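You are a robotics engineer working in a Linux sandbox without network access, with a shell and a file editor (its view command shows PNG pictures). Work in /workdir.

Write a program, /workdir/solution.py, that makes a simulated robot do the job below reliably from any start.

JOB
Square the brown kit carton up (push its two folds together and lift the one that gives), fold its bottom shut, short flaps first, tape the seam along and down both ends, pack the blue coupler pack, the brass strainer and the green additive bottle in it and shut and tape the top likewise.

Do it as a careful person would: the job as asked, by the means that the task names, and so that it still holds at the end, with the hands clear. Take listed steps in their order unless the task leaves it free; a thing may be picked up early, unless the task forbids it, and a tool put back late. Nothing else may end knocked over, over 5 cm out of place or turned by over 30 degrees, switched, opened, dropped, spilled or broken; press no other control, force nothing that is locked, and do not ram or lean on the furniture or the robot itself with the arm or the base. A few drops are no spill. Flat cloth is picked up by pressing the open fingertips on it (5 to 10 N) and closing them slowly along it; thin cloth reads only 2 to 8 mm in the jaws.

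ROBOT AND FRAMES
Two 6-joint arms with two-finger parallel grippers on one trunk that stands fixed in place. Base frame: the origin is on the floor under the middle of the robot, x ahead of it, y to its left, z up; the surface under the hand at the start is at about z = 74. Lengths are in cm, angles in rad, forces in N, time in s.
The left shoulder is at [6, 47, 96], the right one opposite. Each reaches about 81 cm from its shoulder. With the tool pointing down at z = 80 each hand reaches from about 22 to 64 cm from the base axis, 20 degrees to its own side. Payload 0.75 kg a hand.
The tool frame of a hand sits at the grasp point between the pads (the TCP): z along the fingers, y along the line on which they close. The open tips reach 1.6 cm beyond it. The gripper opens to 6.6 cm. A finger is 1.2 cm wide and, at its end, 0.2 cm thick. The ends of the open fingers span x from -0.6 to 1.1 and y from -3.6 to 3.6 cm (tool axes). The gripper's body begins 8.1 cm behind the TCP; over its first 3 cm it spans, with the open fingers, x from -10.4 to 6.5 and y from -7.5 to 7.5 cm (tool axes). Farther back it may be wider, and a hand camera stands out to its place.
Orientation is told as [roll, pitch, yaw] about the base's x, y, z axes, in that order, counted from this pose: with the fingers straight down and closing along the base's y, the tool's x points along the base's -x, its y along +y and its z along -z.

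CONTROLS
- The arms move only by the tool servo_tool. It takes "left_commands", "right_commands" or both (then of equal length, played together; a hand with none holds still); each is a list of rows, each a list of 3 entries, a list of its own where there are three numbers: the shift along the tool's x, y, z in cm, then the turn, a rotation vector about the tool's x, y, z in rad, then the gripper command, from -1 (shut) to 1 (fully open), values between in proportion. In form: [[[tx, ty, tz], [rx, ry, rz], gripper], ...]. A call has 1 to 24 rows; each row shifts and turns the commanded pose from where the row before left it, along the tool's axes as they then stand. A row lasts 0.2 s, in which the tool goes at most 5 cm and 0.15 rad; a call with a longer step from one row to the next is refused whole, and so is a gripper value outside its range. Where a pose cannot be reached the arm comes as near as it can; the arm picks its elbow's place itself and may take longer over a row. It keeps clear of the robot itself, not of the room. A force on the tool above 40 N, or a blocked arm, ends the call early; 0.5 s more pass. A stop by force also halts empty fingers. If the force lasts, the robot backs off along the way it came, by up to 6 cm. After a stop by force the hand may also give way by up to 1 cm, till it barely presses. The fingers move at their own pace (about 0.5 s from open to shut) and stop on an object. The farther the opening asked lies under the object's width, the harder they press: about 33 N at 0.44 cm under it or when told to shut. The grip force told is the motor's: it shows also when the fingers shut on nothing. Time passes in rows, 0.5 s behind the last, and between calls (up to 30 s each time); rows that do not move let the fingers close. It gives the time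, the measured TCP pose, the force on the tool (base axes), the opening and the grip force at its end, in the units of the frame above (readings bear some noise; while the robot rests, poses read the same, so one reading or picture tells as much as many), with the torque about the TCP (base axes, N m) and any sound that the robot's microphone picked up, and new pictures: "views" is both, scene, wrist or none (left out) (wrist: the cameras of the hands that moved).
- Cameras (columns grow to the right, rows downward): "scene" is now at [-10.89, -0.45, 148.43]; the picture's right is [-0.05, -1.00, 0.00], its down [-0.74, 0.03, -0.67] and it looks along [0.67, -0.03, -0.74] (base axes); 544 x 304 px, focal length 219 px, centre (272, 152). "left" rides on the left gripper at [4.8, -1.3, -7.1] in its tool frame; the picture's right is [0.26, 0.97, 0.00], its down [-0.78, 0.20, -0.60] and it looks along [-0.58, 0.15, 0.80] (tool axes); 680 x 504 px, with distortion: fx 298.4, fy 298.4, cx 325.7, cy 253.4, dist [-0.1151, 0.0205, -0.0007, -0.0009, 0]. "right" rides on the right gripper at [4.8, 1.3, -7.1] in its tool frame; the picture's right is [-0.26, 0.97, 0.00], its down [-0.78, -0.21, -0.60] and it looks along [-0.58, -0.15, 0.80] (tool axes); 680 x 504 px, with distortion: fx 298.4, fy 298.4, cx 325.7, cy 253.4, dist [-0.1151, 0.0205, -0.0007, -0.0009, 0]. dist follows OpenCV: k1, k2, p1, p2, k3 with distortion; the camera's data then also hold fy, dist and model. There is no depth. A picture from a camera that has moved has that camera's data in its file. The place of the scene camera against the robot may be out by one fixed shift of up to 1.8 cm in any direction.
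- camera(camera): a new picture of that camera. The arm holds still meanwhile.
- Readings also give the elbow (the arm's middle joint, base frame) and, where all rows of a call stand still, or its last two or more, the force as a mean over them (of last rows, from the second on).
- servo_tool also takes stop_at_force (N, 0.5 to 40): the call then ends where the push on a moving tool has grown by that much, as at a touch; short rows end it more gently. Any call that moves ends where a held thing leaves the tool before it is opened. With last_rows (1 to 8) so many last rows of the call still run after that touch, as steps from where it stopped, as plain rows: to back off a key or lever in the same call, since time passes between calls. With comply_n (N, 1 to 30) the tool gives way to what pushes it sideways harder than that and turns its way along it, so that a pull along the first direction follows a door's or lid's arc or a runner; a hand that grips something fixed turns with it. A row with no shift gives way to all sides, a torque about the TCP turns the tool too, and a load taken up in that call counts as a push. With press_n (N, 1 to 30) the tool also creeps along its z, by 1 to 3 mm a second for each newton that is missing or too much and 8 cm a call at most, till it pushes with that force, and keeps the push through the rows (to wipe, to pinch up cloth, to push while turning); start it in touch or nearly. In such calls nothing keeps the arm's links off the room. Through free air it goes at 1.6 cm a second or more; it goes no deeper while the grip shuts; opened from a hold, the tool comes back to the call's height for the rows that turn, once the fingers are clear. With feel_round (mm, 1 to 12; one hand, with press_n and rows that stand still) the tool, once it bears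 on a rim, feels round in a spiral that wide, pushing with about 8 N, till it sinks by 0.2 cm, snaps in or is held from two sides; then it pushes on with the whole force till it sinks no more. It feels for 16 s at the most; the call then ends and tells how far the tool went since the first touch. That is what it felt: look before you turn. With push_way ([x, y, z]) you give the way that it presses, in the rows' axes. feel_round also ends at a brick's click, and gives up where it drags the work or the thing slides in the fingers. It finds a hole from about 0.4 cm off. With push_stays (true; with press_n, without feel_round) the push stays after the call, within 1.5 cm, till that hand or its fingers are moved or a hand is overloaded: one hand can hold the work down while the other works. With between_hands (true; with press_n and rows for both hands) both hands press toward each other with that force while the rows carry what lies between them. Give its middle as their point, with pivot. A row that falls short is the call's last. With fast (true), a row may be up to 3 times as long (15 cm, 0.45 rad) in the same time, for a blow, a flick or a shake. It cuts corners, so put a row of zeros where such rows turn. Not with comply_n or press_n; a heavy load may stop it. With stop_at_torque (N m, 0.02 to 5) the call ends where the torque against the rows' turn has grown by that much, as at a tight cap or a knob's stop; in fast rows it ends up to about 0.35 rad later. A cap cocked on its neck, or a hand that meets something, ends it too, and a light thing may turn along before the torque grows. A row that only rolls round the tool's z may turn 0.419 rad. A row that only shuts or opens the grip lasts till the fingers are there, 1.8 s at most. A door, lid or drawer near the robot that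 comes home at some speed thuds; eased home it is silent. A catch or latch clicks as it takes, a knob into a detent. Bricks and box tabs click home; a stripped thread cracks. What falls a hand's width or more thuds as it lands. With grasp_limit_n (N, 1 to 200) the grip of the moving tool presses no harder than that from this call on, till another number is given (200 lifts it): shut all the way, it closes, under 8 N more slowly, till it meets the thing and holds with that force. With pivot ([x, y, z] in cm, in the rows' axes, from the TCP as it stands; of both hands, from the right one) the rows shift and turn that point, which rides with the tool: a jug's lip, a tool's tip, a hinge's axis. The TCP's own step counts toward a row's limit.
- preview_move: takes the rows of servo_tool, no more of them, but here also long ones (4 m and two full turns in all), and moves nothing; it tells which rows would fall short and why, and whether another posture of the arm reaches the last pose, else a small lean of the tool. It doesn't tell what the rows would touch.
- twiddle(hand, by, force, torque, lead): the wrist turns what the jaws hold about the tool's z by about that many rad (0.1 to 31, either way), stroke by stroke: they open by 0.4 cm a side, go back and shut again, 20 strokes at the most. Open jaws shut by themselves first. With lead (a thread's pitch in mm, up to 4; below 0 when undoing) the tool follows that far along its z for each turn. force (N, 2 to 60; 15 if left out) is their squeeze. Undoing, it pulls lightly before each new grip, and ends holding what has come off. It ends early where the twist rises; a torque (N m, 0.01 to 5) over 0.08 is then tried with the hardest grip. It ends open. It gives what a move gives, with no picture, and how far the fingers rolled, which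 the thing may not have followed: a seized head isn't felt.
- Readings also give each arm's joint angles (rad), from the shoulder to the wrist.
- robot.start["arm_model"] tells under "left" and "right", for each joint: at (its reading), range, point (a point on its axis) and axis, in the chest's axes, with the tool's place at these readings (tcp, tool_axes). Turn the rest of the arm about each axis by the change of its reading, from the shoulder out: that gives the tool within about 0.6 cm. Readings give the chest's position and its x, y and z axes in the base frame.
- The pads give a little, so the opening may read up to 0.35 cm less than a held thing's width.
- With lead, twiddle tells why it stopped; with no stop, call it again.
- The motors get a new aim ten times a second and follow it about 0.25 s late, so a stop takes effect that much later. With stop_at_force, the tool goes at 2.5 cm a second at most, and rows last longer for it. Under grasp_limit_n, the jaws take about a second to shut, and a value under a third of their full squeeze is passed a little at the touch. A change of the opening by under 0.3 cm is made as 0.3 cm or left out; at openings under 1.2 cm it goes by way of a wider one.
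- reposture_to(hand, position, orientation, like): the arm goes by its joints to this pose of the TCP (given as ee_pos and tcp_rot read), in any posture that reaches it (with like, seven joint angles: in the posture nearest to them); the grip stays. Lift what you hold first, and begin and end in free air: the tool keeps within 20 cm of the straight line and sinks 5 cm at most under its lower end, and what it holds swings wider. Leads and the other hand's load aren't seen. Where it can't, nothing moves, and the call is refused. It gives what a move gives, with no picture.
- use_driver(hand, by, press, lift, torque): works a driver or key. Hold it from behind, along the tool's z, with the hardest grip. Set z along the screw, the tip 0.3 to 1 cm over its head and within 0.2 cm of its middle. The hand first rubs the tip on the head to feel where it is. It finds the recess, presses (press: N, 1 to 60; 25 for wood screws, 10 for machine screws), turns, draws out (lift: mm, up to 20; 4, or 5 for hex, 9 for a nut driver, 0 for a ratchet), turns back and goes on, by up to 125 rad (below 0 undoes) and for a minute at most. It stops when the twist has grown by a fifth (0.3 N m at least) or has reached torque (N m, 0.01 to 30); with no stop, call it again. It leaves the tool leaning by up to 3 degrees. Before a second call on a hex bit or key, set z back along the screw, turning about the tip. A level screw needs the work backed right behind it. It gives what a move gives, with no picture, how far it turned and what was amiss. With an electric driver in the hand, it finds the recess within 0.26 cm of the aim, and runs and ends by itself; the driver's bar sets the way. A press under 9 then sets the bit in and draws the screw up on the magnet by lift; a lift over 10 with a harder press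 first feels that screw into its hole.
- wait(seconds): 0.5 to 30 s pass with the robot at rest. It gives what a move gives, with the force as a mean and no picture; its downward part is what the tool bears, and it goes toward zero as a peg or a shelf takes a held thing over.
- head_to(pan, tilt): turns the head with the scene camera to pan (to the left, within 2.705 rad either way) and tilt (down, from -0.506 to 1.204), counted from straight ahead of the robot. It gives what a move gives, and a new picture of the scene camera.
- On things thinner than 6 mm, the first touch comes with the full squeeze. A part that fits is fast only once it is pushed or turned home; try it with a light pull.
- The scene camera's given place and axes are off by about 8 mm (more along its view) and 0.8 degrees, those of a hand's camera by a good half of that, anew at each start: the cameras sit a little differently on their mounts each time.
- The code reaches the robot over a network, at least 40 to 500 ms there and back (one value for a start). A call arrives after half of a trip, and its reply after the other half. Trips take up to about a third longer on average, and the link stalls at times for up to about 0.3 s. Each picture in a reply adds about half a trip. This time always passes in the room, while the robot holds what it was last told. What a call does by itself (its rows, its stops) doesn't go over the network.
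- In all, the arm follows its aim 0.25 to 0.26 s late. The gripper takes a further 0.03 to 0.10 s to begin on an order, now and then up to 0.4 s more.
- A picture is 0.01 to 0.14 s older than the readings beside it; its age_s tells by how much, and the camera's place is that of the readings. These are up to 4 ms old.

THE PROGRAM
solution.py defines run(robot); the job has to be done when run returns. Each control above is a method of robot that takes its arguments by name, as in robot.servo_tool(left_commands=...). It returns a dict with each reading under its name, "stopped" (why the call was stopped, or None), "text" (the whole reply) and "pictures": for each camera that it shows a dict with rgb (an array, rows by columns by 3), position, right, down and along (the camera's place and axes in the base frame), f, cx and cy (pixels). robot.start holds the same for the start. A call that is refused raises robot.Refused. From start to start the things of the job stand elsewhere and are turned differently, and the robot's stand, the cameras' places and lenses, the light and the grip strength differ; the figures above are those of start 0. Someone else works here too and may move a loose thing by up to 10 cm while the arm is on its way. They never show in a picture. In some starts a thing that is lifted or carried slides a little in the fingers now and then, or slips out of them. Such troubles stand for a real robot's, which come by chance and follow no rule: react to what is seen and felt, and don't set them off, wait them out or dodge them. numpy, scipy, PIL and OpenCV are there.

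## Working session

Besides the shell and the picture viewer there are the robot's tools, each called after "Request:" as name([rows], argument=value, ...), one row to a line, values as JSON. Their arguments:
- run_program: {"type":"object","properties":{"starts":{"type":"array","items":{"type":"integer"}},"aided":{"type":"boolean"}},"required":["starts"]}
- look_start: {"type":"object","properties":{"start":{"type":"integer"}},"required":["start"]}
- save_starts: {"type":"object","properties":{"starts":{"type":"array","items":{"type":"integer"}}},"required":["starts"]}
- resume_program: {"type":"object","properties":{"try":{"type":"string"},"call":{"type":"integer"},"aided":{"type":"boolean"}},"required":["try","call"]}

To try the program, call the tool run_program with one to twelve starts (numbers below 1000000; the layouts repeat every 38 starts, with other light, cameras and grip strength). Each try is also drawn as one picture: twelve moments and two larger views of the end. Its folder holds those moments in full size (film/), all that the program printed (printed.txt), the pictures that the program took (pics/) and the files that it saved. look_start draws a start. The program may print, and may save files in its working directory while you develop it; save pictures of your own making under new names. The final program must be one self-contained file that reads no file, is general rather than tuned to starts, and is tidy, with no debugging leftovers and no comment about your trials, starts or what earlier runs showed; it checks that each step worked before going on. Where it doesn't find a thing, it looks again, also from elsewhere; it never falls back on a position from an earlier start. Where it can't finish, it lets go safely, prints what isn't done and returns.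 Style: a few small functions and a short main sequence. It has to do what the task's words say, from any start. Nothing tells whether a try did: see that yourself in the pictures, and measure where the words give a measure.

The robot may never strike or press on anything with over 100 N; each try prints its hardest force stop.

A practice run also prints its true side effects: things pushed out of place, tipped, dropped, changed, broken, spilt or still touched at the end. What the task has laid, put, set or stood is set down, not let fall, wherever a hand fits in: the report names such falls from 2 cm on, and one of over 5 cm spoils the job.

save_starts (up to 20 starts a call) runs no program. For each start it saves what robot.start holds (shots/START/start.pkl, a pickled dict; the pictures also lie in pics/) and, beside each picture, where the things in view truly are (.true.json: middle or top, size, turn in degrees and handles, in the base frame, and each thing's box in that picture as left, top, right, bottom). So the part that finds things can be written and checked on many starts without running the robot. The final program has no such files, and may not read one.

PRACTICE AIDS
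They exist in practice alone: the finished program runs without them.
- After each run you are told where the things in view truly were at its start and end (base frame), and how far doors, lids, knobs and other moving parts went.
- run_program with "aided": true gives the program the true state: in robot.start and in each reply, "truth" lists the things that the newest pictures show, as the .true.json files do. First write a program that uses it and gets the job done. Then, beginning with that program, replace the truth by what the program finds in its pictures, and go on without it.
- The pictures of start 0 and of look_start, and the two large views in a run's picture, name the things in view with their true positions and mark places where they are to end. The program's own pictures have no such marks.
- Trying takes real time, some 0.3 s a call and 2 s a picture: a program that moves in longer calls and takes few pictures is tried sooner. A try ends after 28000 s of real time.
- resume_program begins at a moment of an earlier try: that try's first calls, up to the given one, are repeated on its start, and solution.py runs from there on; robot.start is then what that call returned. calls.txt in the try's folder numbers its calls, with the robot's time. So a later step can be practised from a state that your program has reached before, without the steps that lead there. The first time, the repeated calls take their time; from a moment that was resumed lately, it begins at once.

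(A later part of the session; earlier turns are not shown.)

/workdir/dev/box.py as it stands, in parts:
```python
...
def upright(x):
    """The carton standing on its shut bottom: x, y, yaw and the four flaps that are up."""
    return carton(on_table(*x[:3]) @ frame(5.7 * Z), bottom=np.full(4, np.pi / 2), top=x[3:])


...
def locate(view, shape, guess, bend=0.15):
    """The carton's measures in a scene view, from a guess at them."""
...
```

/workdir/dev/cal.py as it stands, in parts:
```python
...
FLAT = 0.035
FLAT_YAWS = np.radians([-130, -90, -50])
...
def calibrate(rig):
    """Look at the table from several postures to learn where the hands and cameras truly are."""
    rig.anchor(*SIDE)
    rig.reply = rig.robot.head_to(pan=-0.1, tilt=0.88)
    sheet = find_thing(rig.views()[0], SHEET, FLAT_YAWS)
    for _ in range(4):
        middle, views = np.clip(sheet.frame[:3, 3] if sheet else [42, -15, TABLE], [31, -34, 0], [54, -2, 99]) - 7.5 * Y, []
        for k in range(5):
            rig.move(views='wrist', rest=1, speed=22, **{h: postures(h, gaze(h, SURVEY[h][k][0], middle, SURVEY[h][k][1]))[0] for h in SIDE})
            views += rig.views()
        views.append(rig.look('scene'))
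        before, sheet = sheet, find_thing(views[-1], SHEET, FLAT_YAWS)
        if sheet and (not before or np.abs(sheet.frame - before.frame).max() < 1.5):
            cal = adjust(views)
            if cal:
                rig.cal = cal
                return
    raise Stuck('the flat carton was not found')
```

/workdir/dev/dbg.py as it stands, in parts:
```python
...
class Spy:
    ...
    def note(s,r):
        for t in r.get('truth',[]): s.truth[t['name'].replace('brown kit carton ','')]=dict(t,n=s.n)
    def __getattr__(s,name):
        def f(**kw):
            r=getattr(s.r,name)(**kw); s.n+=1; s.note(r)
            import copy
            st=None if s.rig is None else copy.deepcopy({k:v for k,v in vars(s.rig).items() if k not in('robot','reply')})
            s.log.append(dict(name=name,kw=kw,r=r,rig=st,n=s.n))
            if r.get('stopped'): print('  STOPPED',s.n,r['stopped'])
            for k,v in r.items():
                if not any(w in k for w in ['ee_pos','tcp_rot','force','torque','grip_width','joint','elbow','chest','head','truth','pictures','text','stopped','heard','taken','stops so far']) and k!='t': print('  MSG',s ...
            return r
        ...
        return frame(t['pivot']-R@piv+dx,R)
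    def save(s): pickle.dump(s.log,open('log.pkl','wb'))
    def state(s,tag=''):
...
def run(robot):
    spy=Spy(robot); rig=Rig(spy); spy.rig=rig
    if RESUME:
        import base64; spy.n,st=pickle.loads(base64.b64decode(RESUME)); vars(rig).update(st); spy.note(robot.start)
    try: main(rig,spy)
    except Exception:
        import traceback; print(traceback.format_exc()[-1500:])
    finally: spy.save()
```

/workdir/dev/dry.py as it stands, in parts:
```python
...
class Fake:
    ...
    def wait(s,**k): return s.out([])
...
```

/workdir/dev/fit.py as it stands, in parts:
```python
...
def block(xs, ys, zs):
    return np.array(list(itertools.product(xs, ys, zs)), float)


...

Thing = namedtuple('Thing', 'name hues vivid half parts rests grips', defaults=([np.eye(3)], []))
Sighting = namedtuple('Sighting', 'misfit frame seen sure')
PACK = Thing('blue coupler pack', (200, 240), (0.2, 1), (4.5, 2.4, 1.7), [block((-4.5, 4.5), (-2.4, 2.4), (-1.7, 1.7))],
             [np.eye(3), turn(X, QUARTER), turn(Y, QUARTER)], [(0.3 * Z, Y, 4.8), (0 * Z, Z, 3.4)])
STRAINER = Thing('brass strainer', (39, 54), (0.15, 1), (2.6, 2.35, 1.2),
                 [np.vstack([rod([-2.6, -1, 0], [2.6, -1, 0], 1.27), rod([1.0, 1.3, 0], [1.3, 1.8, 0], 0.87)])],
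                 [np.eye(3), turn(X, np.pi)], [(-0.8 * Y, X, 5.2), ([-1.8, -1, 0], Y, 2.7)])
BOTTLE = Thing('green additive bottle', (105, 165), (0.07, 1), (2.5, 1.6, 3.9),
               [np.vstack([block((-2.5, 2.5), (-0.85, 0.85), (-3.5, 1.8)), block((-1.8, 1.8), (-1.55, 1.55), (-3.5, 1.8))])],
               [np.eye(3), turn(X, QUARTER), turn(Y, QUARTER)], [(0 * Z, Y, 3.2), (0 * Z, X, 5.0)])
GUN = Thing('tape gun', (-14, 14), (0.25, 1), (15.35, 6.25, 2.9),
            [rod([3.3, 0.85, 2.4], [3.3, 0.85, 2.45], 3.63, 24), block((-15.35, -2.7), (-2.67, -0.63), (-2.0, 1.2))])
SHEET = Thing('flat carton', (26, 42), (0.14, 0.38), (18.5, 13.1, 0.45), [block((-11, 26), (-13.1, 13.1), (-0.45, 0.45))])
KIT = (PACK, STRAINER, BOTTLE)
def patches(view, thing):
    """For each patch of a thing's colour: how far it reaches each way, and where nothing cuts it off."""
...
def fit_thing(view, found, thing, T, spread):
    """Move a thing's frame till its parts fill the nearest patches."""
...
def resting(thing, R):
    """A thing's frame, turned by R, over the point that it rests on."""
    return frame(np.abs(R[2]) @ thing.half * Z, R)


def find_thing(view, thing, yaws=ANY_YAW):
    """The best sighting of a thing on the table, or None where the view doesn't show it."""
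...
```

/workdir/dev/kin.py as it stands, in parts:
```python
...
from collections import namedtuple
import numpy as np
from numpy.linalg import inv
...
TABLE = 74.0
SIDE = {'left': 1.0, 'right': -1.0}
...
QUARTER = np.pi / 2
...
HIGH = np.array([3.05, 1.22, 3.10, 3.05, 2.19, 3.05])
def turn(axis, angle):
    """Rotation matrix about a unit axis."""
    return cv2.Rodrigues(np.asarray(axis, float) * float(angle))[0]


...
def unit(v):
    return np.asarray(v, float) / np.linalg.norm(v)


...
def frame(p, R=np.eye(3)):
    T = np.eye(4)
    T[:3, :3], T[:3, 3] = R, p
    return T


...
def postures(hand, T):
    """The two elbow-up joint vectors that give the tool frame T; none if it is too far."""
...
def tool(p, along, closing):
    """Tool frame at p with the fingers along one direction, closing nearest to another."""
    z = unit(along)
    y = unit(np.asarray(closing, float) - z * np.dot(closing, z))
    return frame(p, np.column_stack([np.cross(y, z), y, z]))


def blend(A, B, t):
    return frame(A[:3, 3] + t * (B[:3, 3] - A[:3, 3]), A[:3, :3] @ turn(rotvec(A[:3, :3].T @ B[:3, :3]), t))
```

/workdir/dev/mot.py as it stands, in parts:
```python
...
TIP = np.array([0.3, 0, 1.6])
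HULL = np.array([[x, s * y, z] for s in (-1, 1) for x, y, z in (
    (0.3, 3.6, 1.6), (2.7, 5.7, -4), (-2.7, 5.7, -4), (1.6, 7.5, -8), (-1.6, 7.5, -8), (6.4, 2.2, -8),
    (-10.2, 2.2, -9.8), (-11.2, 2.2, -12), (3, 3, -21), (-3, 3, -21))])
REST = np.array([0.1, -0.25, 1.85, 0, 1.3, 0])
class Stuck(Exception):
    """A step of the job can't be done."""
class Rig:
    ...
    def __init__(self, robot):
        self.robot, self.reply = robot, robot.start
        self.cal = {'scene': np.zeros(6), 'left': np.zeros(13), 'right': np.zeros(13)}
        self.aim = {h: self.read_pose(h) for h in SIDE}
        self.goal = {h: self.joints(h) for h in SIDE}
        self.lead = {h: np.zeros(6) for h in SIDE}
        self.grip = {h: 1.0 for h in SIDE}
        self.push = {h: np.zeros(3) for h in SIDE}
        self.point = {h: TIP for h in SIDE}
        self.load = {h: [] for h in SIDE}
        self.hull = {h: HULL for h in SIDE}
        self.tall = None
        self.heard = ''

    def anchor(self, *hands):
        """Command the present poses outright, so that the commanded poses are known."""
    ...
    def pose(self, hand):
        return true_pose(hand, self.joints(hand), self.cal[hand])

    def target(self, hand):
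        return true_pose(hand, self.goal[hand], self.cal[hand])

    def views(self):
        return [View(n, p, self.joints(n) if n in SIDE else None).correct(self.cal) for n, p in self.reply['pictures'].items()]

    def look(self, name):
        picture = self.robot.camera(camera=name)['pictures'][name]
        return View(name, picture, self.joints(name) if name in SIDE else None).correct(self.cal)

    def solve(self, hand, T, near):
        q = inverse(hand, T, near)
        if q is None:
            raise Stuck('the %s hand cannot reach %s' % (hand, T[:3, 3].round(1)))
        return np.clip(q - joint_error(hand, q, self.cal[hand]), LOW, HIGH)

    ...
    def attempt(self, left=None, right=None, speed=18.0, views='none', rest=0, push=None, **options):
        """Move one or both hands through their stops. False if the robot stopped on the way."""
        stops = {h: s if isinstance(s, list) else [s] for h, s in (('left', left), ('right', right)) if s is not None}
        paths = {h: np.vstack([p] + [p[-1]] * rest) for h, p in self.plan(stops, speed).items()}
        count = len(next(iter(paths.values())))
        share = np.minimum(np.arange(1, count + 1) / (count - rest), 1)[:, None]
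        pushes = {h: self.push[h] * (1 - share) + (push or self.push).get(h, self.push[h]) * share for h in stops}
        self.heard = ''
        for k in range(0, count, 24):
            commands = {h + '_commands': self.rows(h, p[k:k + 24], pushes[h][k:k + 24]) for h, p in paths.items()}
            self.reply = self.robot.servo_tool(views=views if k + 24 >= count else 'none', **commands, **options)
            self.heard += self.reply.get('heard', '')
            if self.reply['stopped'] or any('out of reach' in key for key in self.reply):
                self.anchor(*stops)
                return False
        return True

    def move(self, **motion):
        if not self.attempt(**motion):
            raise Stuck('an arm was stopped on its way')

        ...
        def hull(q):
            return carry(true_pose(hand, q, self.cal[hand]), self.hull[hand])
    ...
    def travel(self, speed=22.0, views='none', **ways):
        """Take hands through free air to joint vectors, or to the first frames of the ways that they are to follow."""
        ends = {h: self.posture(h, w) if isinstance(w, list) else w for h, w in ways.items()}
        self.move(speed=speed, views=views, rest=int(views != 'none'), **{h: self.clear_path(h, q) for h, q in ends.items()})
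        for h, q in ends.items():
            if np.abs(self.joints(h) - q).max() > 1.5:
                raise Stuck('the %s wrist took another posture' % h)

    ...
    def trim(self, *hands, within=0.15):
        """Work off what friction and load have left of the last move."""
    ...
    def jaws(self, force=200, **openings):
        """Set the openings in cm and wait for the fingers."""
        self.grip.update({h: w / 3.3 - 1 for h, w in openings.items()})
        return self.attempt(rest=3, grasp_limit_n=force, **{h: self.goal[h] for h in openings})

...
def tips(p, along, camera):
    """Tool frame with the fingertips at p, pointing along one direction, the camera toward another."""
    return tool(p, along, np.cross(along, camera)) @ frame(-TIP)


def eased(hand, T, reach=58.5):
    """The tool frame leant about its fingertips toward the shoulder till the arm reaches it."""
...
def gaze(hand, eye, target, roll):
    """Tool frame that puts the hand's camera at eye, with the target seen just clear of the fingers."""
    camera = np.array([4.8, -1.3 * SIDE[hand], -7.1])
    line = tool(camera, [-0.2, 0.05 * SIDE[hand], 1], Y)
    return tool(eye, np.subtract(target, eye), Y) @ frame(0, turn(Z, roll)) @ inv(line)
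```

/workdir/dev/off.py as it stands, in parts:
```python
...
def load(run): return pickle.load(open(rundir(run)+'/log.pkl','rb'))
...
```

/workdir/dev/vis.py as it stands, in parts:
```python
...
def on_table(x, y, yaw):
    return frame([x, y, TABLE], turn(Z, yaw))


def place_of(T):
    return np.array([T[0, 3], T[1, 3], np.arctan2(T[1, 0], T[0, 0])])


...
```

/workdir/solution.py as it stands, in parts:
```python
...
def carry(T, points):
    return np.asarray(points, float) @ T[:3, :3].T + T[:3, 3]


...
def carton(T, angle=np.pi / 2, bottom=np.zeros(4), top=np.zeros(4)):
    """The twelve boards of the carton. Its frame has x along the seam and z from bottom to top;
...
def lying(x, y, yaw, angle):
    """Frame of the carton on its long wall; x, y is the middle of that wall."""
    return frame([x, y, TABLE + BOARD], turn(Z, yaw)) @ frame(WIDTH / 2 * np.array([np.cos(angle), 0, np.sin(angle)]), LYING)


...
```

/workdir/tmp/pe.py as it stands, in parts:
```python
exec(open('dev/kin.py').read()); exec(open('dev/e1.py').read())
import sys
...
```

```bash
cd /workdir
python3 - <<'EOF'
import re
s=open('dev/fit.py').read()
s=s.replace("Thing = namedtuple('Thing', 'name hues vivid half parts rests grips', defaults=([np.eye(3)], []))\n",'''@dataclass(eq=False)
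class Thing:
    """A loose thing: its colour, half size, coloured parts, ways to rest, and grips (point, axis, width)."""
    name: str
    hues: tuple
    vivid: tuple
    half: tuple
    parts: list
    rests: list = (np.eye(3),)
    grips: list = ()


''').replace("(0.3 * Z, Y, 4.8)","(0.6 * Z, Y, 4.8)")
open('dev/fit.py','w').write(s)
s=open('dev/kin.py').read()
if 'dataclass' not in s: open('dev/kin.py','w').write(s.replace("import numpy","from dataclasses import dataclass\n\nimport numpy",1))
s=open('dev/cal.py').read(); open('dev/cal.py','w').write(s.replace("tilt=0.88","tilt=0.76"))
s=open('dev/mot.py').read()
s=s.replace("                self.anchor(*stops)\n","                self.anchor(*SIDE)\n")
s=s.replace("        self.tall = None\n","        self.tall = self.carton = self.home = self.held = None\n        self.kit = {}\n")
open('dev/mot.py','w').write(s)
EOF
cat > dev/pick.py <<'EOF'


# ---------------------------------------------------------------- picking and placing

PLATE = (frame([0, 0, 80]), (19, 60, 5))
LOOKOUTS = [('left', (30, 28, 110), (45, 22)), ('left', (34, 10, 112), (48, 0)), ('left', (40, 16, 110), (26, 8)),
            ('right', (30, -48, 110), (44, -52))]


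def search(rig, thing):
    """Frame of a thing on the table, from the scene camera or else from a hand's."""
    seen = find_thing(rig.look('scene'), thing)
    for hand, eye, aim in LOOKOUTS:
        if not seen:
            rig.travel(views='both', **{'left': REST, 'right': REST, hand: [gaze(hand, eye, (*aim, TABLE), 0)]})
            seen = best_sighting(rig.views(), thing)
    if not seen:
        raise Stuck('the %s is not to be seen' % thing.name)
    return seen.frame


def best_sighting(views, thing):
    return min(filter(None, (find_thing(v, thing) for v in views)), key=lambda s: s.misfit, default=None)


def hand_points(opening):
    """Points all over the hand, in its tool frame."""
    taper = [(z, min((1.6 - z) / 5.6, 1)) for z in np.arange(1.6, -8, -0.8)]
    half = np.vstack([block((-0.25 - 2.45 * k, 0.8 + 1.9 * k), [opening / 2 + 0.2 + 2.1 * k], [z]) for z, k in taper] + [
        block((-1.6, 1.6), np.arange(0.5, 7.6), (-8, -9.9)), block(np.arange(2.4, 6.5), [2.2], (-7.2, -9.2)),
        block(np.arange(-11, -2), [2.2], (-9.8, -13.6)), block((-2.5, 2.5), [2.5], np.arange(-21, -10))])
    return np.vstack([half, half * [1, -1, 1]])


def thing_points(thing):
    return block(*[np.linspace(-h, h, 5) for h in thing.half])


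def room(points, boxes):
    """The least distance of the points from the boxes."""
    frames, halves = (np.array(v) for v in zip(*boxes))
    return (np.abs((points - frames[:, None, :3, 3]) @ frames[:, :3, :3]) - halves[:, None]).max(2).min()


def squeeze(points, boxes):
    """A cost that grows as the points near the boxes."""
    return 3 * np.exp(-2 * room(points, boxes))


def grasps(thing, T):
    """Ways to take a thing that lies at T, the plainest first: awkwardness, tool frame and width."""
    found = []
    for point, axis, width in thing.grips:
        closing = T[:3, :3] @ axis
        if abs(closing[2]) < 0.1:
            for side, pitch, roll in itertools.product((-1, 1), np.linspace(-0.64, 0.64, 9), np.linspace(-0.24, 0.24, 5)):
                G = tool(carry(T, point), -Z, side * closing) @ frame(0, turn(X, roll) @ turn(Y, pitch)) @ frame(0.75 * Z - TIP)
                lowest = carry(G, HULL)[:, 2].min()
                awkward = 0.1 * np.linalg.norm(point) + 4 * abs(roll) + 0.6 * pitch ** 2
                found.append((awkward, frame(max(TABLE + 0.45 - lowest, 0) * Z) @ G, width))
    return sorted(found, key=lambda g: g[0])


def effort(way, points, boxes):
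    """The cost of a way to the left hand, and the turn of its wrist at the start."""
    joints = np.array([(postures('left', T) or [HIGH])[0] for T in way])
    if (joints[:, 2:] < [0.55, -2, 0.2, -2.8]).any() or (joints[:, 2:] > [3, 2, 2, 2.8]).any():
        return np.inf, 0
    return squeeze(np.vstack([carry(T, points) for T in way]), boxes), joints[0] @ [1, 0, 0, -1, 0, -1]


def plan_transfer(thing, T, spots, boxes, near):
    """The best tool frames to take a thing at T and to set it on one of the spots, and its width; or None."""
    rest = resting(thing, max(thing.rests, key=lambda R: R[2] @ T[2, :3]))
    places = [(worse + squeeze(carry(spot @ rest, thing_points(thing)), boxes), spot @ rest) for worse, spot in spots]
    best = 9, None
    for awkward, G, width in grasps(thing, T):
        taking, wrist = effort([G, G @ frame(-9 * Z)], hand_points(6.6), boxes)
        taking += awkward + 0.2 * max(carry(G, HULL)[:, 0].max() - max(58, T[0, 3] + 3), 0) * (T[1, 3] < 30)
        taking += 0.04 * np.linalg.norm((G - near)[:3, :3])
        for worse, P in places:
            if taking + worse < best[0]:
                down = P @ inv(T) @ G
                setting, turned = effort([down] + [eased('left', frame(h * Z) @ down) for h in (5, 11)],
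                                         hand_points(min(width + 1.2, 6.6)), boxes)
                cost = taking + worse + setting + 0.05 * abs(turned - wrist)
                if cost < best[0] and abs(turned - wrist) < 2.6:
                    best = cost, (G, down, width)
    plan_transfer.cost = best[0]
    return best[1]


def drag(rig, hand, start, end):
    """Press the open fingertips on a thing and slide it over the table."""
    rig.grip[hand] = 1
    rig.travel(**{hand: [eased(hand, frame(8 * Z) @ start), start, end]})
    rig.move(speed=10, **{hand: frame(0.6 * Z) @ start})
    rig.move(speed=1.5, push={hand: -9 * Z}, **{hand: start})
    rig.move(speed=7, rest=1, **{hand: end})
    rig.move(speed=3, push={hand: 0 * Z}, **{hand: frame(Z) @ end})
    rig.move(**{hand: eased(hand, frame(10 * Z) @ end)})


def hover(rig, thing, spots, boxes):
    """Hold the left hand over a thing till its own camera sees it where the plan has it."""
    rig.grip['left'], fresh = 1, False
    for _ in range(7):
        T = rig.kit[thing]
        plan = plan_transfer(thing, T, spots, boxes, rig.target('left'))
        if plan is None:
            toward = unit([6 - T[0, 3], 47 - T[1, 3], 0])
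            top = eased('left', tips(T[:3, 3] + (T[2, 3] - TABLE) * Z, -Z, toward))
            drag(rig, 'left', top, frame(7 * toward) @ top)
            rig.kit[thing], fresh = frame(7 * toward) @ T, False
            continue
        above = plan[0] @ frame(-9 * Z)
        if fresh and np.linalg.norm((above - rig.target('left'))[:3] * [5, 5, 5, 1]) < 3:
            return plan
        rig.travel(views='wrist', left=rig.solve('left', above, postures('left', above)[0]))
        fresh = find_thing(rig.views()[0], thing)
        if not fresh:
            rig.travel(left=REST)
        rig.kit[thing] = fresh.frame if fresh else search(rig, thing)
    raise Stuck('the hand finds no way to the %s' % thing.name)


def way_over(start, end, points, boxes):
    """Tool frames from over the start to over the end, just high enough to pass the boxes."""
    level = [blend(start, end, t) for t in np.linspace(0, 1, 13)]
    lifts = [1 + max([1.5] + [h for h in range(3, 22, 2) if room(carry(frame(h * Z) @ T, points), boxes) < 2]) for T in level]
    lifts = np.maximum.accumulate(np.maximum(lifts, lifts[1:] + [0]))
    ups = [frame(h * Z) @ T for h, T in zip(lifts, level)] + [frame(h * Z) @ end for h in np.linspace(lifts[-1], 2.5, 4)]
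    return [eased('left', T, 59.3) for T in ups]


def transfer(rig, thing, spots, boxes):
    """Pick a thing up with the left hand and set it down on one of the spots."""
    boxes = boxes + [PLATE] + [(T, other.half) for other, T in rig.kit.items() if other is not thing]
    G, down, width = hover(rig, thing, spots, boxes)
    rig.move(speed=10, rest=1, left=[G @ frame(-8 * Z), G @ frame(-3.5 * Z)])
    rig.trim('left')
    rig.move(speed=6, left=G)
    rig.jaws(force=13, left=0)
    if abs(rig.width('left') - width) > 0.9:
        raise Stuck('the %s was not grasped' % thing.name)
    inside = inv(G) @ rig.kit[thing]
    way = way_over(G, down, np.vstack([hand_points(width), carry(inside, thing_points(thing))]), boxes)
    rig.move(speed=14, left=way[:-3])
    rig.move(speed=9, rest=1, left=way[-3:])
    rig.trim('left')
    rig.move(speed=4, rest=1, left=down)
    if abs(rig.width('left') - width) > 0.9:
        raise Stuck('the %s slipped out of the hand' % thing.name)
    rig.jaws(left=min(width + 1.2, 6.6))
    rig.kit[thing] = down @ inside
    rig.move(speed=10, left=way[:-5:-1] + [eased('left', frame(max(way[-4][2, 3] - down[2, 3], 8) * Z) @ down)])
EOF
cat > dev/job.py <<'EOF'


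# ---------------------------------------------------------------- the steps of the job

SEAM = (38.0, -5.0, -0.4)
PACKING = {PACK: (2.5, 1.65, 0.77), STRAINER: (0.6, -4.05, 0), BOTTLE: (-5.0, -0.1, QUARTER)}
HINGE = {upended: 18.35, upright: 10.9}


def see(rig, shape, rest=None, bend=0.15):
    """Measure the carton anew; gives its frame on the table."""
    rig.carton = locate(rig.look('scene'), shape, np.r_[rig.carton[:3], rig.carton[3:] if rest is None else rest], bend)
    rig.tall = None if shape is tube and rig.carton[3] < 0.3 else rig.carton[:2]
    return on_table(*rig.carton[:3])


def approach(rig, shape, ways):
    """Take both hands to where their ways round the carton begin, till it is still seen in its place."""
    for _ in range(3):
        before = on_table(*rig.carton[:3])
        rig.travel(**{h: ways(h, before) for h in SIDE})
        U = see(rig, shape, bend=0.03)
        if np.abs(U - before).max() < 1.5:
            return U
    raise Stuck('the carton does not stay in its place')


def both(stops):
    return {h: stops(h) for h in SIDE}


def work_line(rig):
    """The y at which the flat carton leaves the right hand room beside the tape gun."""
    return max(0, rig.home[1, 3] + 46)


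def make_room(rig):
    """Stand the three things in a row on the left, out of the arms' way."""
    for _ in range(7):
        rig.travel(left=REST, right=REST)
        if rig.home is None:
            rig.home = search(rig, GUN)
        view, row = rig.look('scene'), work_line(rig) + 36
        rig.kit = {t: seen.frame if seen else search(rig, t) for t in KIT for seen in [find_thing(view, t)]}
        waiting = [t for t in KIT if rig.kit[t][1, 3] < row - 3]
        if not waiting:
            return
        thing = max(waiting, key=lambda t: rig.kit[t][1, 3] - 0.3 * rig.kit[t][0, 3])
        taken = [T[0, 3] for t, T in rig.kit.items() if t not in waiting]
        spots = [(0.004 * abs(x - rig.kit[thing][0, 3]) + 0.3 * off ** 2, on_table(x, row, yaw + off + QUARTER * (thing is PACK)))
                 for x in (35, 46, 57) if all(abs(x - other) > 5.5 for other in taken) for yaw in (0, np.pi) for off in (0, -0.7, 0.7)]
        transfer(rig, thing, spots, [])
    raise Stuck('the things do not stay out of the way')


def lay_ready(rig):
    """Slide the flat carton to where both hands reach its folds."""
    goal = np.array([41, work_line(rig), -QUARTER])
    for _ in range(5):
        rig.travel(left=REST, right=REST)
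        sheet = find_thing(rig.look('scene'), SHEET, FLAT_YAWS)
        rig.carton = place_of(sheet.frame) if sheet else np.array([40, -12, -QUARTER])
        F = see(rig, tube, [FLAT], 0.005)
        if (np.abs(rig.carton[:3] - goal) < [2, 1.5, 0.08]).all():
            return
        press = tips([15, 0, 0.9], -Z, -Y)
        drag(rig, 'right', eased('right', F @ press), on_table(*goal) @ press)
    raise Stuck('the flat carton does not slide into place')


def prod(hand, F, u, z, lean):
    """A shut hand with its tips at a fold of the lying carton, leaning in by so many degrees."""
    return F @ tool([u, 0, z], [SIDE[hand] * np.tan(np.radians(lean)), 0, -1], -X) @ frame(-TIP)


def inward(U, force):
    return both(lambda h: SIDE[h] * force * U[:3, 0])


def break_open(rig):
    """Push the flat carton's two folds together and lift the right one; gives the frame of the wall that lies."""
    def tip(hand):
        return carry(inv(F) @ rig.pose(hand), TIP)
    fold = {'left': -11.9, 'right': 27.3}
    F = approach(rig, tube, lambda h, F: [prod(h, F, fold[h], 8, 35), prod(h, F, fold[h], 0, 35)])
    rig.move(speed=10, **both(lambda h: [prod(h, F, fold[h], z, 35) for z in (4, 1.2)]))
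    rig.move(speed=2, rest=1, **both(lambda h: prod(h, F, fold[h], -0.3, 35)))
    low, high = tip('left')[2] + 0.15, tip('right')[2] + 0.62
    rig.move(speed=2, right=prod('right', F, fold['right'], high, 35))
    rig.trim('right', within=0.1)
    u = tip('left')[0] + 0.2
    rig.move(speed=2, right=prod('right', F, u + 36.8, high, 35))
    stop, push = prod('left', F, u, low, 35), inward(F, 24)
    rig.move(speed=0.25, left=stop, right=prod('right', F, u + 36.8, high, 35), push={**push, 'left': push['left'] - 3 * Z})
    rig.move(speed=1, rest=1, left=stop, right=prod('right', F, u + 36.8, high + 1.1, 35))
    return F @ frame((u + 11.3) * X)


def raise_walls(rig, F, start):
    """Swing the end walls up from an angle in degrees, and on past square so that they spring back to it."""
    def left(angle):
        z = np.interp(angle, [45, 70, 105], [0.45, 1.5, 4.2])
        u = np.interp(angle, [10, 50, 110], [-10.8, -11.4, -3.5]) + (z - 0.45) / np.tan(np.radians(angle))
        return prod('left', F, u, z, np.interp(angle, [10, 60, 105], [36, 38, 63]))

    def right(angle, radius=14.85, slid=None):
        u, z = radius * np.cos(np.radians(angle)), radius * np.sin(np.radians(angle))
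        return prod('right', F, 11 + u + (slid or np.interp(angle, [50, 110], [0, 8])), 0.3 + z,
                    np.interp(angle, [10, 40, 90, 130], [36, 61, 45, 25]))
    for end, force in ((14, 20), (25, 12), (40, 6), (60, 3), (110, 0.5)):
        if end > start:
            angles, start = np.linspace(start, end, 6)[1:], end
            rig.move(speed=5, push=inward(F, force), left=[left(a) for a in angles], right=[right(a) for a in angles])
    rig.move(left=[prod('left', F, -16, 8, 63), prod('left', F, -22, 16, 45)], push=inward(F, 0))
    rig.move(speed=5, rest=3, push=inward(F, 0), right=[right(a) for a in (120, 130, 140, 149)])
    rig.move(speed=7, right=[right(a, 15.4, 8) for a in range(140, 69, -10)] + [right(60, 20, 8)])
    rig.move(right=prod('right', F, 31, 18, 45))
    rig.carton = np.r_[place_of(F @ frame(8 * X)), QUARTER]


def square_up(rig):
    lay_ready(rig)
    rig.grip.update(left=-1, right=-1)
    raise_walls(rig, break_open(rig), 7)
    see(rig, tube, bend=0.3)
    if abs(rig.carton[3] - QUARTER) > 0.3:
        raise Stuck('the carton does not stay square')


def carry_between(rig, clasp, way, force, speed):
    """Press both hands on opposite walls, take the carton along a way of frames, and let go."""
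    def push(T, force):
        return both(lambda h: force * clasp(h, T, 0)[:3, 2])
    rig.move(speed=9, **both(lambda h: [clasp(h, way[0], 3), clasp(h, way[0], 0)]))
    rig.move(speed=0.3, push=push(way[0], force), **both(lambda h: clasp(h, way[0], -0.1)))
    for T in way[1:]:
        rig.move(speed=speed, push=push(T, force), **both(lambda h: clasp(h, T, -0.1)))
    rig.move(speed=4, push=push(T, 0), **both(lambda h: clasp(h, T, 1.5)))
    rig.move(**both(lambda h: [frame(2 * Z) @ clasp(h, T, 4), frame((TABLE + 25 - T[2, 3]) * Z) @ clasp(h, T, 6)]))


def stand_up(rig):
    """Lift the squared carton by its end walls and stand it bottom up."""
    def clasp(hand, T, gap):
        return T @ tips([-SIDE[hand] * (11.36 + gap), -1.3, 0], SIDE[hand] * X, -Z)

    def way():
        start = lying(*rig.carton)
        turning = [frame(np.r_[start[:2, 3], TABLE + z], start[:3, :3] @ turn(X, -QUARTER * share))
                   for share, z in ((0, 13), (0.1, 16.5), (0.3, 17.5), (0.5, 18), (0.75, 17.5), (1, 15))]
        end = on_table(*goal) @ frame(15 * Z, turn(X, np.pi))
        return [start] + turning + [blend(turning[-1], end, 0.5), end, frame(-1.8 * Z) @ end]
    goal = (40.5, -7, -1.08)
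    rig.grip.update(left=1, right=1)
    approach(rig, tube, lambda h, _: [frame(6 * Z) @ clasp(h, way()[0], 5)] + [clasp(h, T, 0) for T in way()])
    carry_between(rig, clasp, way(), 9.5, 8)
    rig.carton = np.array(goal)
    see(rig, upended, np.zeros(4))


def fold_short(rig, shape):
    """Fold both short flaps in, pinch their creases so that they stay, and slide the carton to where it is taped."""
    def straddle(hand, U, x, z, lean=0.0):
        s = -SIDE[hand]
        return eased(hand, U @ tips([s * x, 0, HINGE[shape] + z], [-s * lean, 0, -1], -s * Y), 59.5)
    rig.grip.update(left=1, right=1)
    goal = on_table(*SEAM)
    U = approach(rig, shape, lambda h, U: [straddle(h, U, 18, 9, 0.2), straddle(h, U, 11, 0), straddle(h, goal, 11, 0)])
    rig.move(speed=10, **both(lambda h: straddle(h, U, 17.5, 4.8, 0.2)))
    rig.move(speed=5, **both(lambda h: [straddle(h, U, 13, 4.6, 0.2), straddle(h, U, 10.6, 3, 0.15)]))
    rig.move(speed=5, rest=1, push=both(lambda h: -3 * Z), **both(lambda h: [straddle(h, U, 10.3, 0, 0.05), straddle(h, U, 11, -1.9)]))
    rig.jaws(left=0.9, right=0.9)
    if max(map(rig.width, SIDE)) > 1.6:
        raise Stuck('the short flaps do not fold in')
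    rig.move(speed=8, rest=1, push=both(lambda h: 0 * Z),
             **both(lambda h: [straddle(h, blend(U, goal, t), 11, -1.2) for t in np.linspace(0, 1, 5)] + [straddle(h, goal, 11, -1.9)]))
    rig.jaws(left=6.6, right=6.6)
    rig.move(speed=10, **both(lambda h: [straddle(h, goal, 10.5, 2), straddle(h, goal, 11, 10)]))
    rig.carton[:3], rig.carton[3::2] = SEAM, QUARTER


def fold_long(rig, shape):
    """Fold both long flaps shut and leave the left hand holding them down."""
    def behind(hand, U, angle, out=0.0):
        s, a = SIDE[hand], np.radians(angle)
        lean = np.radians(np.interp(angle, [-55, 0, 90], [82, 55, 45 - 9 * s]))
        tip = [-3.5, s * (7.68 + out), HINGE[shape] + 0.35] + turn(X, s * a) @ [0, s * 0.5, 5.6 + 0.3 * s]
        return U @ tips(tip, [0, -s * np.sin(lean), -np.cos(lean)], -Z)
    first = min(np.degrees(rig.carton[4::2].min()), 0) - 12
    rig.grip.update(left=1, right=1)
    U = approach(rig, shape, lambda h, U: [frame(4 * Z) @ behind(h, U, first, 4), behind(h, U, 90)])
    rig.move(speed=9, **both(lambda h: [behind(h, U, first, 3)] + [behind(h, U, a) for a in np.linspace(first, -3, 4)]))
    for angles in ((10, 20, 35), (50, 70, 80, 90)):
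        push = both(lambda h: -4 * SIDE[h] * U[:3, :3] @ turn(X, SIDE[h] * np.radians(angles[-1]))[:, 1])
        rig.move(speed=4, push=push, **both(lambda h: [behind(h, U, a) for a in angles]))
    pivot = carry(U, [-0.2, 1.78, HINGE[shape] + 0.5])
    swing = [frame(pivot, turn(Z, yaw) @ turn(U[:3, 1], rock)) @ frame(-pivot) @ behind('left', U, 90)
             for yaw, rock in ((0, 0.15), (0.55, 0.15), (0.55, 0))]
    rig.move(speed=4, rest=1, left=swing)
    rig.move(left=swing[-1], push={'left': -13 * Z})
    rig.move(right=[frame(2 * Z) @ behind('right', U, 90), frame(8 * Z) @ behind('right', U, 90, 12)], push={'right': 0 * Z})
    see(rig, shape, np.full(4, QUARTER), 0.03)


def turn_over(rig):
    """Lift the carton by its long walls and stand it on its taped bottom."""
    def clasp(hand, T, gap):
        return T @ tips([0, SIDE[hand] * (7.86 + gap), -1.6], -SIDE[hand] * Y, Z - X)

    def way(U):
        return [blend(U, on_table(*goal), share) @ frame(z * Z, turn(Y, np.pi * share)) for share, z in (
            (0, 13.15), (0, 15), (0.1, 17.5), (0.25, 19), (0.4, 19), (0.55, 16), (0.7, 14.5), (0.85, 12.5), (1, 8), (1, 5.8))]
    goal = (37.5, -2, -0.37)
    rig.grip.update(left=1, right=1)
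    U = approach(rig, upended, lambda h, U: [frame(6 * Z) @ clasp(h, way(U)[0], 5)] + [clasp(h, T, 0) for T in way(U)])
    carry_between(rig, clasp, way(U), 10, 6)
    rig.carton = np.array(goal)
    see(rig, upright, np.zeros(4))


def spread_flaps(rig):
    """Bend the long top flaps outward so that a hand fits into the carton."""
    def over(hand, U, y, z, lean=33):
        s = SIDE[hand]
        return U @ tips([0, s * y, HINGE[upright] + 0.4 + z], [0, -s * np.tan(np.radians(lean)), -1], [0, s, -1])

    def on_flap(hand, U, angle):
        _, y, z = turn(X, -np.radians(angle)) @ [0, -0.6, 5]
        return over(hand, U, 7.68 + y, z, max(12 + angle / 2, 33))
    U = approach(rig, upright, lambda h, U: [over(h, U, 13, 12), over(h, U, 5.8, 9), on_flap(h, U, 100)])
    rig.move(speed=8, **both(lambda h: [over(h, U, 5.8, 9), over(h, U, 5.8, 6), over(h, U, 8.5, 5)]))
    rig.move(speed=6, rest=1, **both(lambda h: [on_flap(h, U, a) for a in (50, 65, 85, 104)]))
    rig.move(speed=9, **both(lambda h: [on_flap(h, U, 75), on_flap(h, U, 45), over(h, U, 8, 7), over(h, U, 14, 14)]))
    see(rig, upright, [0, -0.85, 0, -0.85], 0.3)
    if rig.carton[4::2].max() > -0.6:
        raise Stuck('the top flaps do not stay spread')


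def pack(rig):
    """Set the three things into the carton."""
    for thing, (x, y, yaw) in PACKING.items():
        rig.travel(left=REST, right=REST)
        U = see(rig, upright, bend=0.1)
        if np.abs(carry(inv(U), rig.kit[thing][:3, 3]) / [11, 7.5, 20]).max() > 1:
            walls = [(T @ frame(-2 * Y), half + [0.5, 2, 0]) for k, (T, half) in enumerate(zip(*upright(rig.carton))) if k % 3 != 1]
            spots = [(0.4 * abs(off) + 0.2 * np.hypot(dx, dy), U @ frame([x + dx, y + dy, 0.8], turn(Z, yaw + half + off)))
                     for half in (0, np.pi) for off in (0, -0.4, 0.4, QUARTER) for dx, dy in ((0, 0), (-1, 0), (1, 0), (0, -1), (0, 1))]
            transfer(rig, thing, spots, walls)
EOF
cat > dev/tape.py <<'EOF'


# ---------------------------------------------------------------- taping

ROLLER = np.array([14.15, -5.05, 0])


def handle(tilt=0.68, roll=0.0):
    """The tool frame on the tape gun's handle, in the gun's frame."""
    return frame([-4.9, -1.65, -0.9], turn(X, roll)) @ tool(0, [np.sin(tilt), 0, -np.cos(tilt)], -Y)


def over_gun(rig, G):
    """Joint vector over a gun that lies at G, and the grasp on it, rolled a little where the wrist is at its end."""
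    for roll in (0, 0.03, -0.03, 0.06, -0.06, 0.1, -0.1):
        way = [frame(7.5 * Z) @ G @ handle(0.86, roll), G @ handle(roll=roll)]
        joints = np.array([rig.solve('right', T, (postures('right', T) or [REST])[0]) for T in way])
        if np.abs(joints[:, 3]).max() < 3.02 and np.ptp(joints[:, 3]) < 1.5:
            return joints[0], way[1]
    raise Stuck('the tape gun lies out of reach')


def hold(rig, H):
    """Note how the right hand holds the gun: its tool frame in the gun's frame, or None."""
    rig.held = H
    rig.load['right'] = [] if H is None else [(carry(inv(H), [3.3, 0, 0]), 4.2 * Z)]
    rig.point['right'] = TIP if H is None else carry(inv(H), ROLLER)
    rig.hull['right'] = HULL if H is None else np.vstack([HULL, carry(inv(H), block((-15.5, 4, 15.5), (-6.3, 4), (-3, 3)))])


def take_gun(rig):
    rig.grip['right'] = 1
    G = rig.home
    for _ in range(4):
        rig.travel(views='wrist', right=over_gun(rig, G)[0])
        seen, before = find_thing(rig.views()[0], GUN), G
        G = seen.frame if seen else search(rig, GUN)
        if seen and np.abs((G - before)[:2] * [8, 8, 8, 1]).max() < 1.5:
            break
    above, grasp = over_gun(rig, G)
    rig.move(speed=8, rest=1, right=[above, grasp])
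    rig.trim('right')
    rig.jaws(right=0)
    if not 1.6 < rig.width('right') < 2.8:
        raise Stuck('the tape gun was not grasped')
    hold(rig, handle())
    rig.move(speed=6, right=above)


def put_gun_back(rig):
    above, grasp = over_gun(rig, rig.home)
    rig.travel(speed=14, right=above)
    rig.move(speed=6, rest=1, right=frame(0.2 * Z) @ grasp)
    hold(rig, None)
    rig.jaws(right=6.6)
    rig.move(speed=12, right=above)


def measure_grip(rig):
    """See how the upright gun sits in the hand."""
    view, T = rig.look('scene'), rig.pose('right')
    found = patches(view, GUN)
    if len(found):
        seen = fit_thing(view, found, GUN, T @ inv(rig.held), [0.3, 0.1, 0.5, 0.01, 0.15, 0.01])
        print('grip', seen.misfit, seen.sure.sum(1), carry(handle() @ inv(T) @ seen.frame, ROLLER) - ROLLER)
        if seen.misfit < 0.7:
            hold(rig, inv(seen.frame) @ T)


def tape(rig, shape):
    """Run the gun up the far wall, along the seam and down the near wall, and cut the tape."""
    def gun(s, z, tilt):
        a = np.radians(tilt)
        return U @ tool([s, 0, top + z], -Y, [np.cos(a), 0, np.sin(a)]) @ frame(-ROLLER) @ rig.held

    def roll(stops, push=(0, 0, 0), speed=3.5):
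        rig.move(speed=speed, rest=1, push={'right': U[:3, :3] @ push}, right=[gun(*stop) for stop in stops])
        return rig.heard
    top, U = HINGE[shape] + 0.55, on_table(*rig.carton[:3])
    take_gun(rig)
    U = see(rig, shape, bend=0.03)
    rig.travel(speed=14, right=rig.solve('right', gun(16, 2, 0), postures('right', eased('right', gun(16, 2, 0), 60))[0]))
    roll([(14.8, -5.8, -3)], speed=7)
    measure_grip(rig)
    roll([(13.5, -5.8, -3)])
    for force in (5, 7, 9):
        roll([(12.5, -5.8, -3)], -force * X, 1.5)
        if 'rip' in roll([(12.5, -3.3, -3)], -force * X):
            break
        roll([(13.5, -5.8, -3)])
    else:
        raise Stuck('the tape does not stick')
    roll([(12.5, -0.3, -3)], -force * X)
    roll([(12.3, 0.9, 0), (11.4, 1.4, 2), (9.5, 1.2, 5)], -2 * X)
    roll([(8.5, 1, 8)], -X - 7 * Z)
    roll([(4, 1, 8)], -7 * Z)
    aside = U @ tips([-1, 6.5, top], [0, -0.75, -1], -Z)
    rig.move(speed=7, push={'left': 0 * Z}, left=[frame(2 * Z) @ rig.target('left'), frame(2 * Z) @ aside, aside])
    rig.move(rest=1, push={'left': -18 * Z}, left=aside)
    roll([(-2, 1.1, 15), (-7, 1.1, 30), (-10.5, 1.1, 45)], -7 * Z, 4.5)
    roll([(-11.5, 1.2, 48), (-12.7, 0.5, 52)])
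    roll([(-12.9, -1.6, 56)])
    roll([(-12.5, -1.6, 56)], 5 * X, 1)
    roll([(-12.5, -5.8, 56)], 5 * X)
    for tilt in (48, 42, 36, 30, 24):
        clear = max(2.55 * np.cos(np.radians(tilt)) - np.sin(np.radians(tilt)) - 1.2, 0)
        if 'snap' in roll([(-12.5 - clear, -5.8, tilt)], 5 * X):
            break
    else:
        raise Stuck('the tape was not cut')
    roll([(-16, -4.5, tilt)])
    away = gun(-17, 18 - top, 30)
    rig.move(speed=12, right=[away, frame([3, -32, 4]) @ away])
    rig.move(push={'left': 0 * Z}, left=frame([0, 8, 8]) @ aside)
    put_gun_back(rig)
    see(rig, shape, bend=0.1)
EOF
cat > dev/main.py <<'EOF'

STEPS=[calibrate,make_room,square_up,stand_up,lambda r:fold_short(r,upended),lambda r:fold_long(r,upended),lambda r:tape(r,upended),turn_over,spread_flaps,pack,lambda r:fold_short(r,upright),lambda r:fold_long(r,upright),lambda r:tape(r,upright)]
def main(rig,spy):
    for k in range(getattr(rig,'step',0),LAST+1):
        rig.step=k
        if k: spy.mark(); print('== step',k,'from call',spy.n,'t=%d'%rig.reply['t'])
        STEPS[k](rig)
    rig.step=LAST+1; spy.mark(); print('== end',spy.n)
EOF
python3 - <<'EOF'
s=open('/workdir/dev/dbg.py').read()
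if 'def mark' not in s:
    s=s.replace("    def save(s)","    def mark(s): s.rig.reply=s.wait(seconds=.5)\n    def save(s)")
    s=s.replace("copy.deepcopy({k:v for k,v in vars(s.rig).items() if k not in('robot','reply')})","copy.deepcopy({k:({t.name:T for t,T in v.items()} if k=='kit' else getattr(v,'__name__',v)) for k,v in vars(s.rig).items() if k not in('robot','reply')})")
    s=s.replace("spy.note(robot.start)\n    try","spy.note(robot.start); rig.kit={t:rig.kit[t.name] for t in KIT if t.name in rig.kit}\n        if isinstance(getattr(rig,'shape',0),str): rig.shape=globals()[rig.shape]\n    try")
    s=s.replace("print(traceback.format_exc()[-1500:])","print('FAILED at',spy.n,*[l.strip()[-70:] for l in traceback.format_exc().splitlines()[3:] if 'File' in l or l[0]!=' '],sep='\\n  ')")
    open('/workdir/dev/dbg.py','w').write(s)
s=open('/workdir/mk').read()
s=s.replace("+res+open","+res+'LAST=%s\\n'%os.environ.get('LAST',12)+open").replace("not os.environ.get('NODRY')","os.environ.get('DRY')")
open('/workdir/mk','w').write(s)
EOF
echo "kin vis mot fit cal box pick job tape" > dev/BASE; LAST=3 ./mk main && wc -l solution.py
```

```text
1323 solution.py
```

Request:
run_program(starts=[19,30], aided=true)

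```text
start 19: the program ran to its end; ended at 192 s after 106 calls; force stops 0; side effects: none; picture: runs/053_start19/film.png
truly, at the start (base frame, cm): brown kit carton middle [40.0, -7.5, 74.2], turned -90.0 degrees; blue coupler pack middle [53.9, 27.3, 75.7], turned -37.0 degrees; brown kit carton inside top [35.0, -7.5, 81.8], turned -90.0 degrees; brass strainer middle [57.4, 8.2, 75.2], turned 121.0 degrees; green additive bottle middle [30.4, 18.5, 77.9], turned 127.0 degrees; brown kit carton left bottom flap middle [31.0, -4.0, 74.8], turned to 0.0 degrees (shut 90.0, open 0.0); brown kit carton front bottom flap middle [30.6, -7.5, 74.2], turned to 0.0 degrees (shut 90.0, open 0.0); brown kit carton back bottom flap middle [30.6, -22.5, 75.1], turned to 0.0 degrees (shut 90.0, open 0.0); brown kit carton left wall middle [40.0, -4.0, 74.8], turned to 2.0 degrees (shut 90.0, open 0.0); brown kit carton back wall middle [40.0, -22.5, 75.1], turned to 178.0 degrees (shut 90.0, open 0.0); brown kit carton left top flap middle [49.0, -4.0, 74.8], turned to 0.0 degrees (shut 90.0, open 0.0); brown kit carton front top flap middle [49.4, -7.5, 74.2], turned to 0.0 degrees (shut 90.0, open 0.0); brown kit carton back top flap middle [49.4, -22.5, 75.1], turned to 0.0 degrees (shut 90.0, open 0.0)
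truly, at the end (base frame, cm): brown kit carton middle [33.0, -10.3, 87.1], turned -63.0 degrees; blue coupler pack middle [56.6, 36.2, 75.7], turned -91.0 degrees; brown kit carton inside top [39.8, -6.8, 92.1], turned -63.0 degrees; brass strainer middle [46.0, 36.1, 75.2], turned 1.0 degrees; green additive bottle middle [34.7, 36.1, 77.9], turned -180.0 degrees; brown kit carton left bottom flap middle [34.7, 3.3, 96.1], turned to -0.0 degrees (shut 90.0, open 0.0); brown kit carton right bottom flap middle [44.9, -16.6, 96.1], turned to 0.0 degrees (shut 90.0, open 0.0); brown kit carton left wall middle [34.7, 3.3, 87.1], turned to 90.6 degrees (shut 90.0, open 0.0); brown kit carton right wall middle [44.9, -16.6, 87.1], turned to 90.6 degrees (shut 90.0, open 0.0); brown kit carton back bottom flap middle [46.6, -3.1, 96.5], turned to 0.1 degrees (shut 90.0, open 0.0); brown kit carton front bottom flap middle [33.0, -10.3, 96.5], turned to 0.0 degrees (shut 90.0, open 0.0); brown kit carton left top flap middle [34.7, 3.3, 78.2], turned to -0.0 degrees (shut 90.0, open 0.0); brown kit carton right top flap middle [44.9, -16.6, 78.2], turned to 0.0 degrees (shut 90.0, open 0.0); brown kit carton back wall middle [46.6, -3.1, 87.1], turned to 89.4 degrees (shut 90.0, open 0.0); brown kit carton back top flap middle [46.6, -3.1, 77.8], turned to 0.1 degrees (shut 90.0, open 0.0); brown kit carton front top flap middle [33.0, -10.3, 77.8], turned to 0.1 degrees (shut 90.0, open 0.0)
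truly, parts that move: brown kit carton left bottom flap turns from 90 (shut) to 0 (open) degrees: 0 at the start, 0 to 0 on the way, -0 at the end; brown kit carton front bottom flap turns from 90 (shut) to 0 (open) degrees: 0 at the start, 0 to 0 on the way, 0 at the end; brown kit carton back bottom flap turns from 90 (shut) to 0 (open) degrees: 0 at the start, 0 to 0.1 on the way, 0.1 at the end; brown kit carton left wall turns from 90 (shut) to 0 (open) degrees: 2 at the start, 2 to 135 on the way, 90.6 at the end; brown kit carton back wall turns from 90 (shut) to 0 (open) degrees: 178 at the start, 45 to 178 on the way, 89.4 at the end; brown kit carton left top flap turns from 90 (shut) to 0 (open) degrees: 0 at the start, 0 to 0 on the way, -0 at the end; brown kit carton front top flap turns from 90 (shut) to 0 (open) degrees: 0 at the start, 0 to 0.1 on the way, 0.1 at the end; brown kit carton back top flap turns from 90 (shut) to 0 (open) degrees: 0 at the start, 0 to 0.1 on the way, 0.1 at the end
== step 1 from call 10 t=28
== step 2 from call 55 t=113
locate tube [40.4  -7.46] [-90.   2.] 167 177
locate tube [41.34 -0.32] [-90.   2.] 177 195
locate tube [41.35 -0.31] [-90.   2.] 179 195
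locate tube [40.86 -7.34] [-91.  83.] 123 130
== step 3 from call 89 t=167
locate tube [40.87 -7.32] [-91.  83.] 132 130
locate upended [40.37 -6.69] [-62.  -1.   2.   4.   3.] 135 151
== end 106

start 30: the program ran to its end; ended at 201 s after 110 calls; force stops 0; side effects: none; picture: runs/053_start30/film.png
truly, at the start (base frame, cm): brown kit carton middle [41.1, -4.3, 74.2], turned -90.0 degrees; blue coupler pack middle [62.0, 28.2, 75.7], turned 45.0 degrees; brown kit carton inside top [36.2, -4.2, 81.8], turned -90.0 degrees; brass strainer middle [39.3, 30.5, 75.2], turned 1.0 degrees; green additive bottle middle [45.5, 23.3, 77.9], turned -98.0 degrees; brown kit carton front bottom flap middle [31.8, -4.2, 74.2], turned to 0.0 degrees (shut 90.0, open 0.0); brown kit carton left bottom flap middle [32.2, -0.7, 74.8], turned to 0.0 degrees (shut 90.0, open 0.0); brown kit carton back bottom flap middle [31.7, -19.2, 75.1], turned to 0.0 degrees (shut 90.0, open 0.0); brown kit carton left wall middle [41.2, -0.8, 74.8], turned to 2.0 degrees (shut 90.0, open 0.0); brown kit carton back wall middle [41.1, -19.3, 75.1], turned to 178.0 degrees (shut 90.0, open 0.0); brown kit carton left top flap middle [50.1, -0.8, 74.8], turned to 0.0 degrees (shut 90.0, open 0.0); brown kit carton front top flap middle [50.5, -4.3, 74.2], turned to 0.0 degrees (shut 90.0, open 0.0); brown kit carton back top flap middle [50.4, -19.3, 75.1], turned to 0.0 degrees (shut 90.0, open 0.0); red tape gun middle [41.4, -38.8, 76.9], turned 5.0 degrees
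truly, at the end (base frame, cm): brown kit carton middle [33.3, -10.1, 87.1], turned -60.0 degrees; blue coupler pack middle [56.9, 43.7, 75.7], turned 91.0 degrees; brown kit carton inside top [40.0, -6.3, 92.1], turned -60.0 degrees; brass strainer middle [34.7, 43.2, 75.2], turned 1.0 degrees; green additive bottle middle [45.7, 43.2, 77.9], turned -180.0 degrees; brown kit carton left bottom flap middle [34.5, 3.1, 96.1], turned to -0.0 degrees (shut 90.0, open 0.0); brown kit carton right bottom flap middle [45.8, -16.2, 96.1], turned to 0.0 degrees (shut 90.0, open 0.0); brown kit carton left wall middle [34.5, 3.1, 87.1], turned to 87.4 degrees (shut 90.0, open 0.0); brown kit carton right wall middle [45.8, -16.2, 87.1], turned to 87.4 degrees (shut 90.0, open 0.0); brown kit carton back bottom flap middle [46.9, -3.0, 96.5], turned to 0.1 degrees (shut 90.0, open 0.0); brown kit carton front bottom flap middle [33.3, -10.1, 96.5], turned to 0.0 degrees (shut 90.0, open 0.0); brown kit carton left top flap middle [34.5, 3.1, 78.2], turned to -0.0 degrees (shut 90.0, open 0.0); brown kit carton right top flap middle [45.8, -16.2, 78.2], turned to 0.0 degrees (shut 90.0, open 0.0); brown kit carton back wall middle [46.9, -3.0, 87.1], turned to 92.6 degrees (shut 90.0, open 0.0); red tape gun middle [41.4, -38.8, 76.9], turned 5.0 degrees; brown kit carton back top flap middle [46.9, -3.0, 77.8], turned to 0.3 degrees (shut 90.0, open 0.0)
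truly, parts that move: brown kit carton front bottom flap turns from 90 (shut) to 0 (open) degrees: 0 at the start, 0 to 0.1 on the way, 0 at the end; brown kit carton left bottom flap turns from 90 (shut) to 0 (open) degrees: 0 at the start, 0 to 0 on the way, -0 at the end; brown kit carton back bottom flap turns from 90 (shut) to 0 (open) degrees: 0 at the start, 0 to 0.1 on the way, 0.1 at the end; brown kit carton left wall turns from 90 (shut) to 0 (open) degrees: 2 at the start, 2 to 135 on the way, 87.4 at the end; brown kit carton back wall turns from 90 (shut) to 0 (open) degrees: 178 at the start, 45 to 178 on the way, 92.6 at the end; brown kit carton left top flap turns from 90 (shut) to 0 (open) degrees: 0 at the start, 0 to 0 on the way, -0 at the end; brown kit carton front top flap turns from 90 (shut) to 0 (open) degrees: 0 at the start, 0 to 1 on the way, 0.8 at the end; brown kit carton back top flap turns from 90 (shut) to 0 (open) degrees: 0 at the start, 0 to 0.3 on the way, 0.3 at the end
== step 1 from call 10 t=29
== step 2 from call 59 t=119
locate tube [40.88 -4.68] [-92.   2.] 175 205
locate tube [42.16  6.45] [-94.   2.] 189 205
locate tube [42.16  6.45] [-94.   2.] 189 205
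locate tube [41.3  -0.28] [-94.  81.] 118 132
== step 3 from call 93 t=175
locate tube [41.3  -0.23] [-94.  81.] 117 132
locate upended [40.45 -7.02] [-61.   3.   5.   5.   5.] 104 158
== end 110
```

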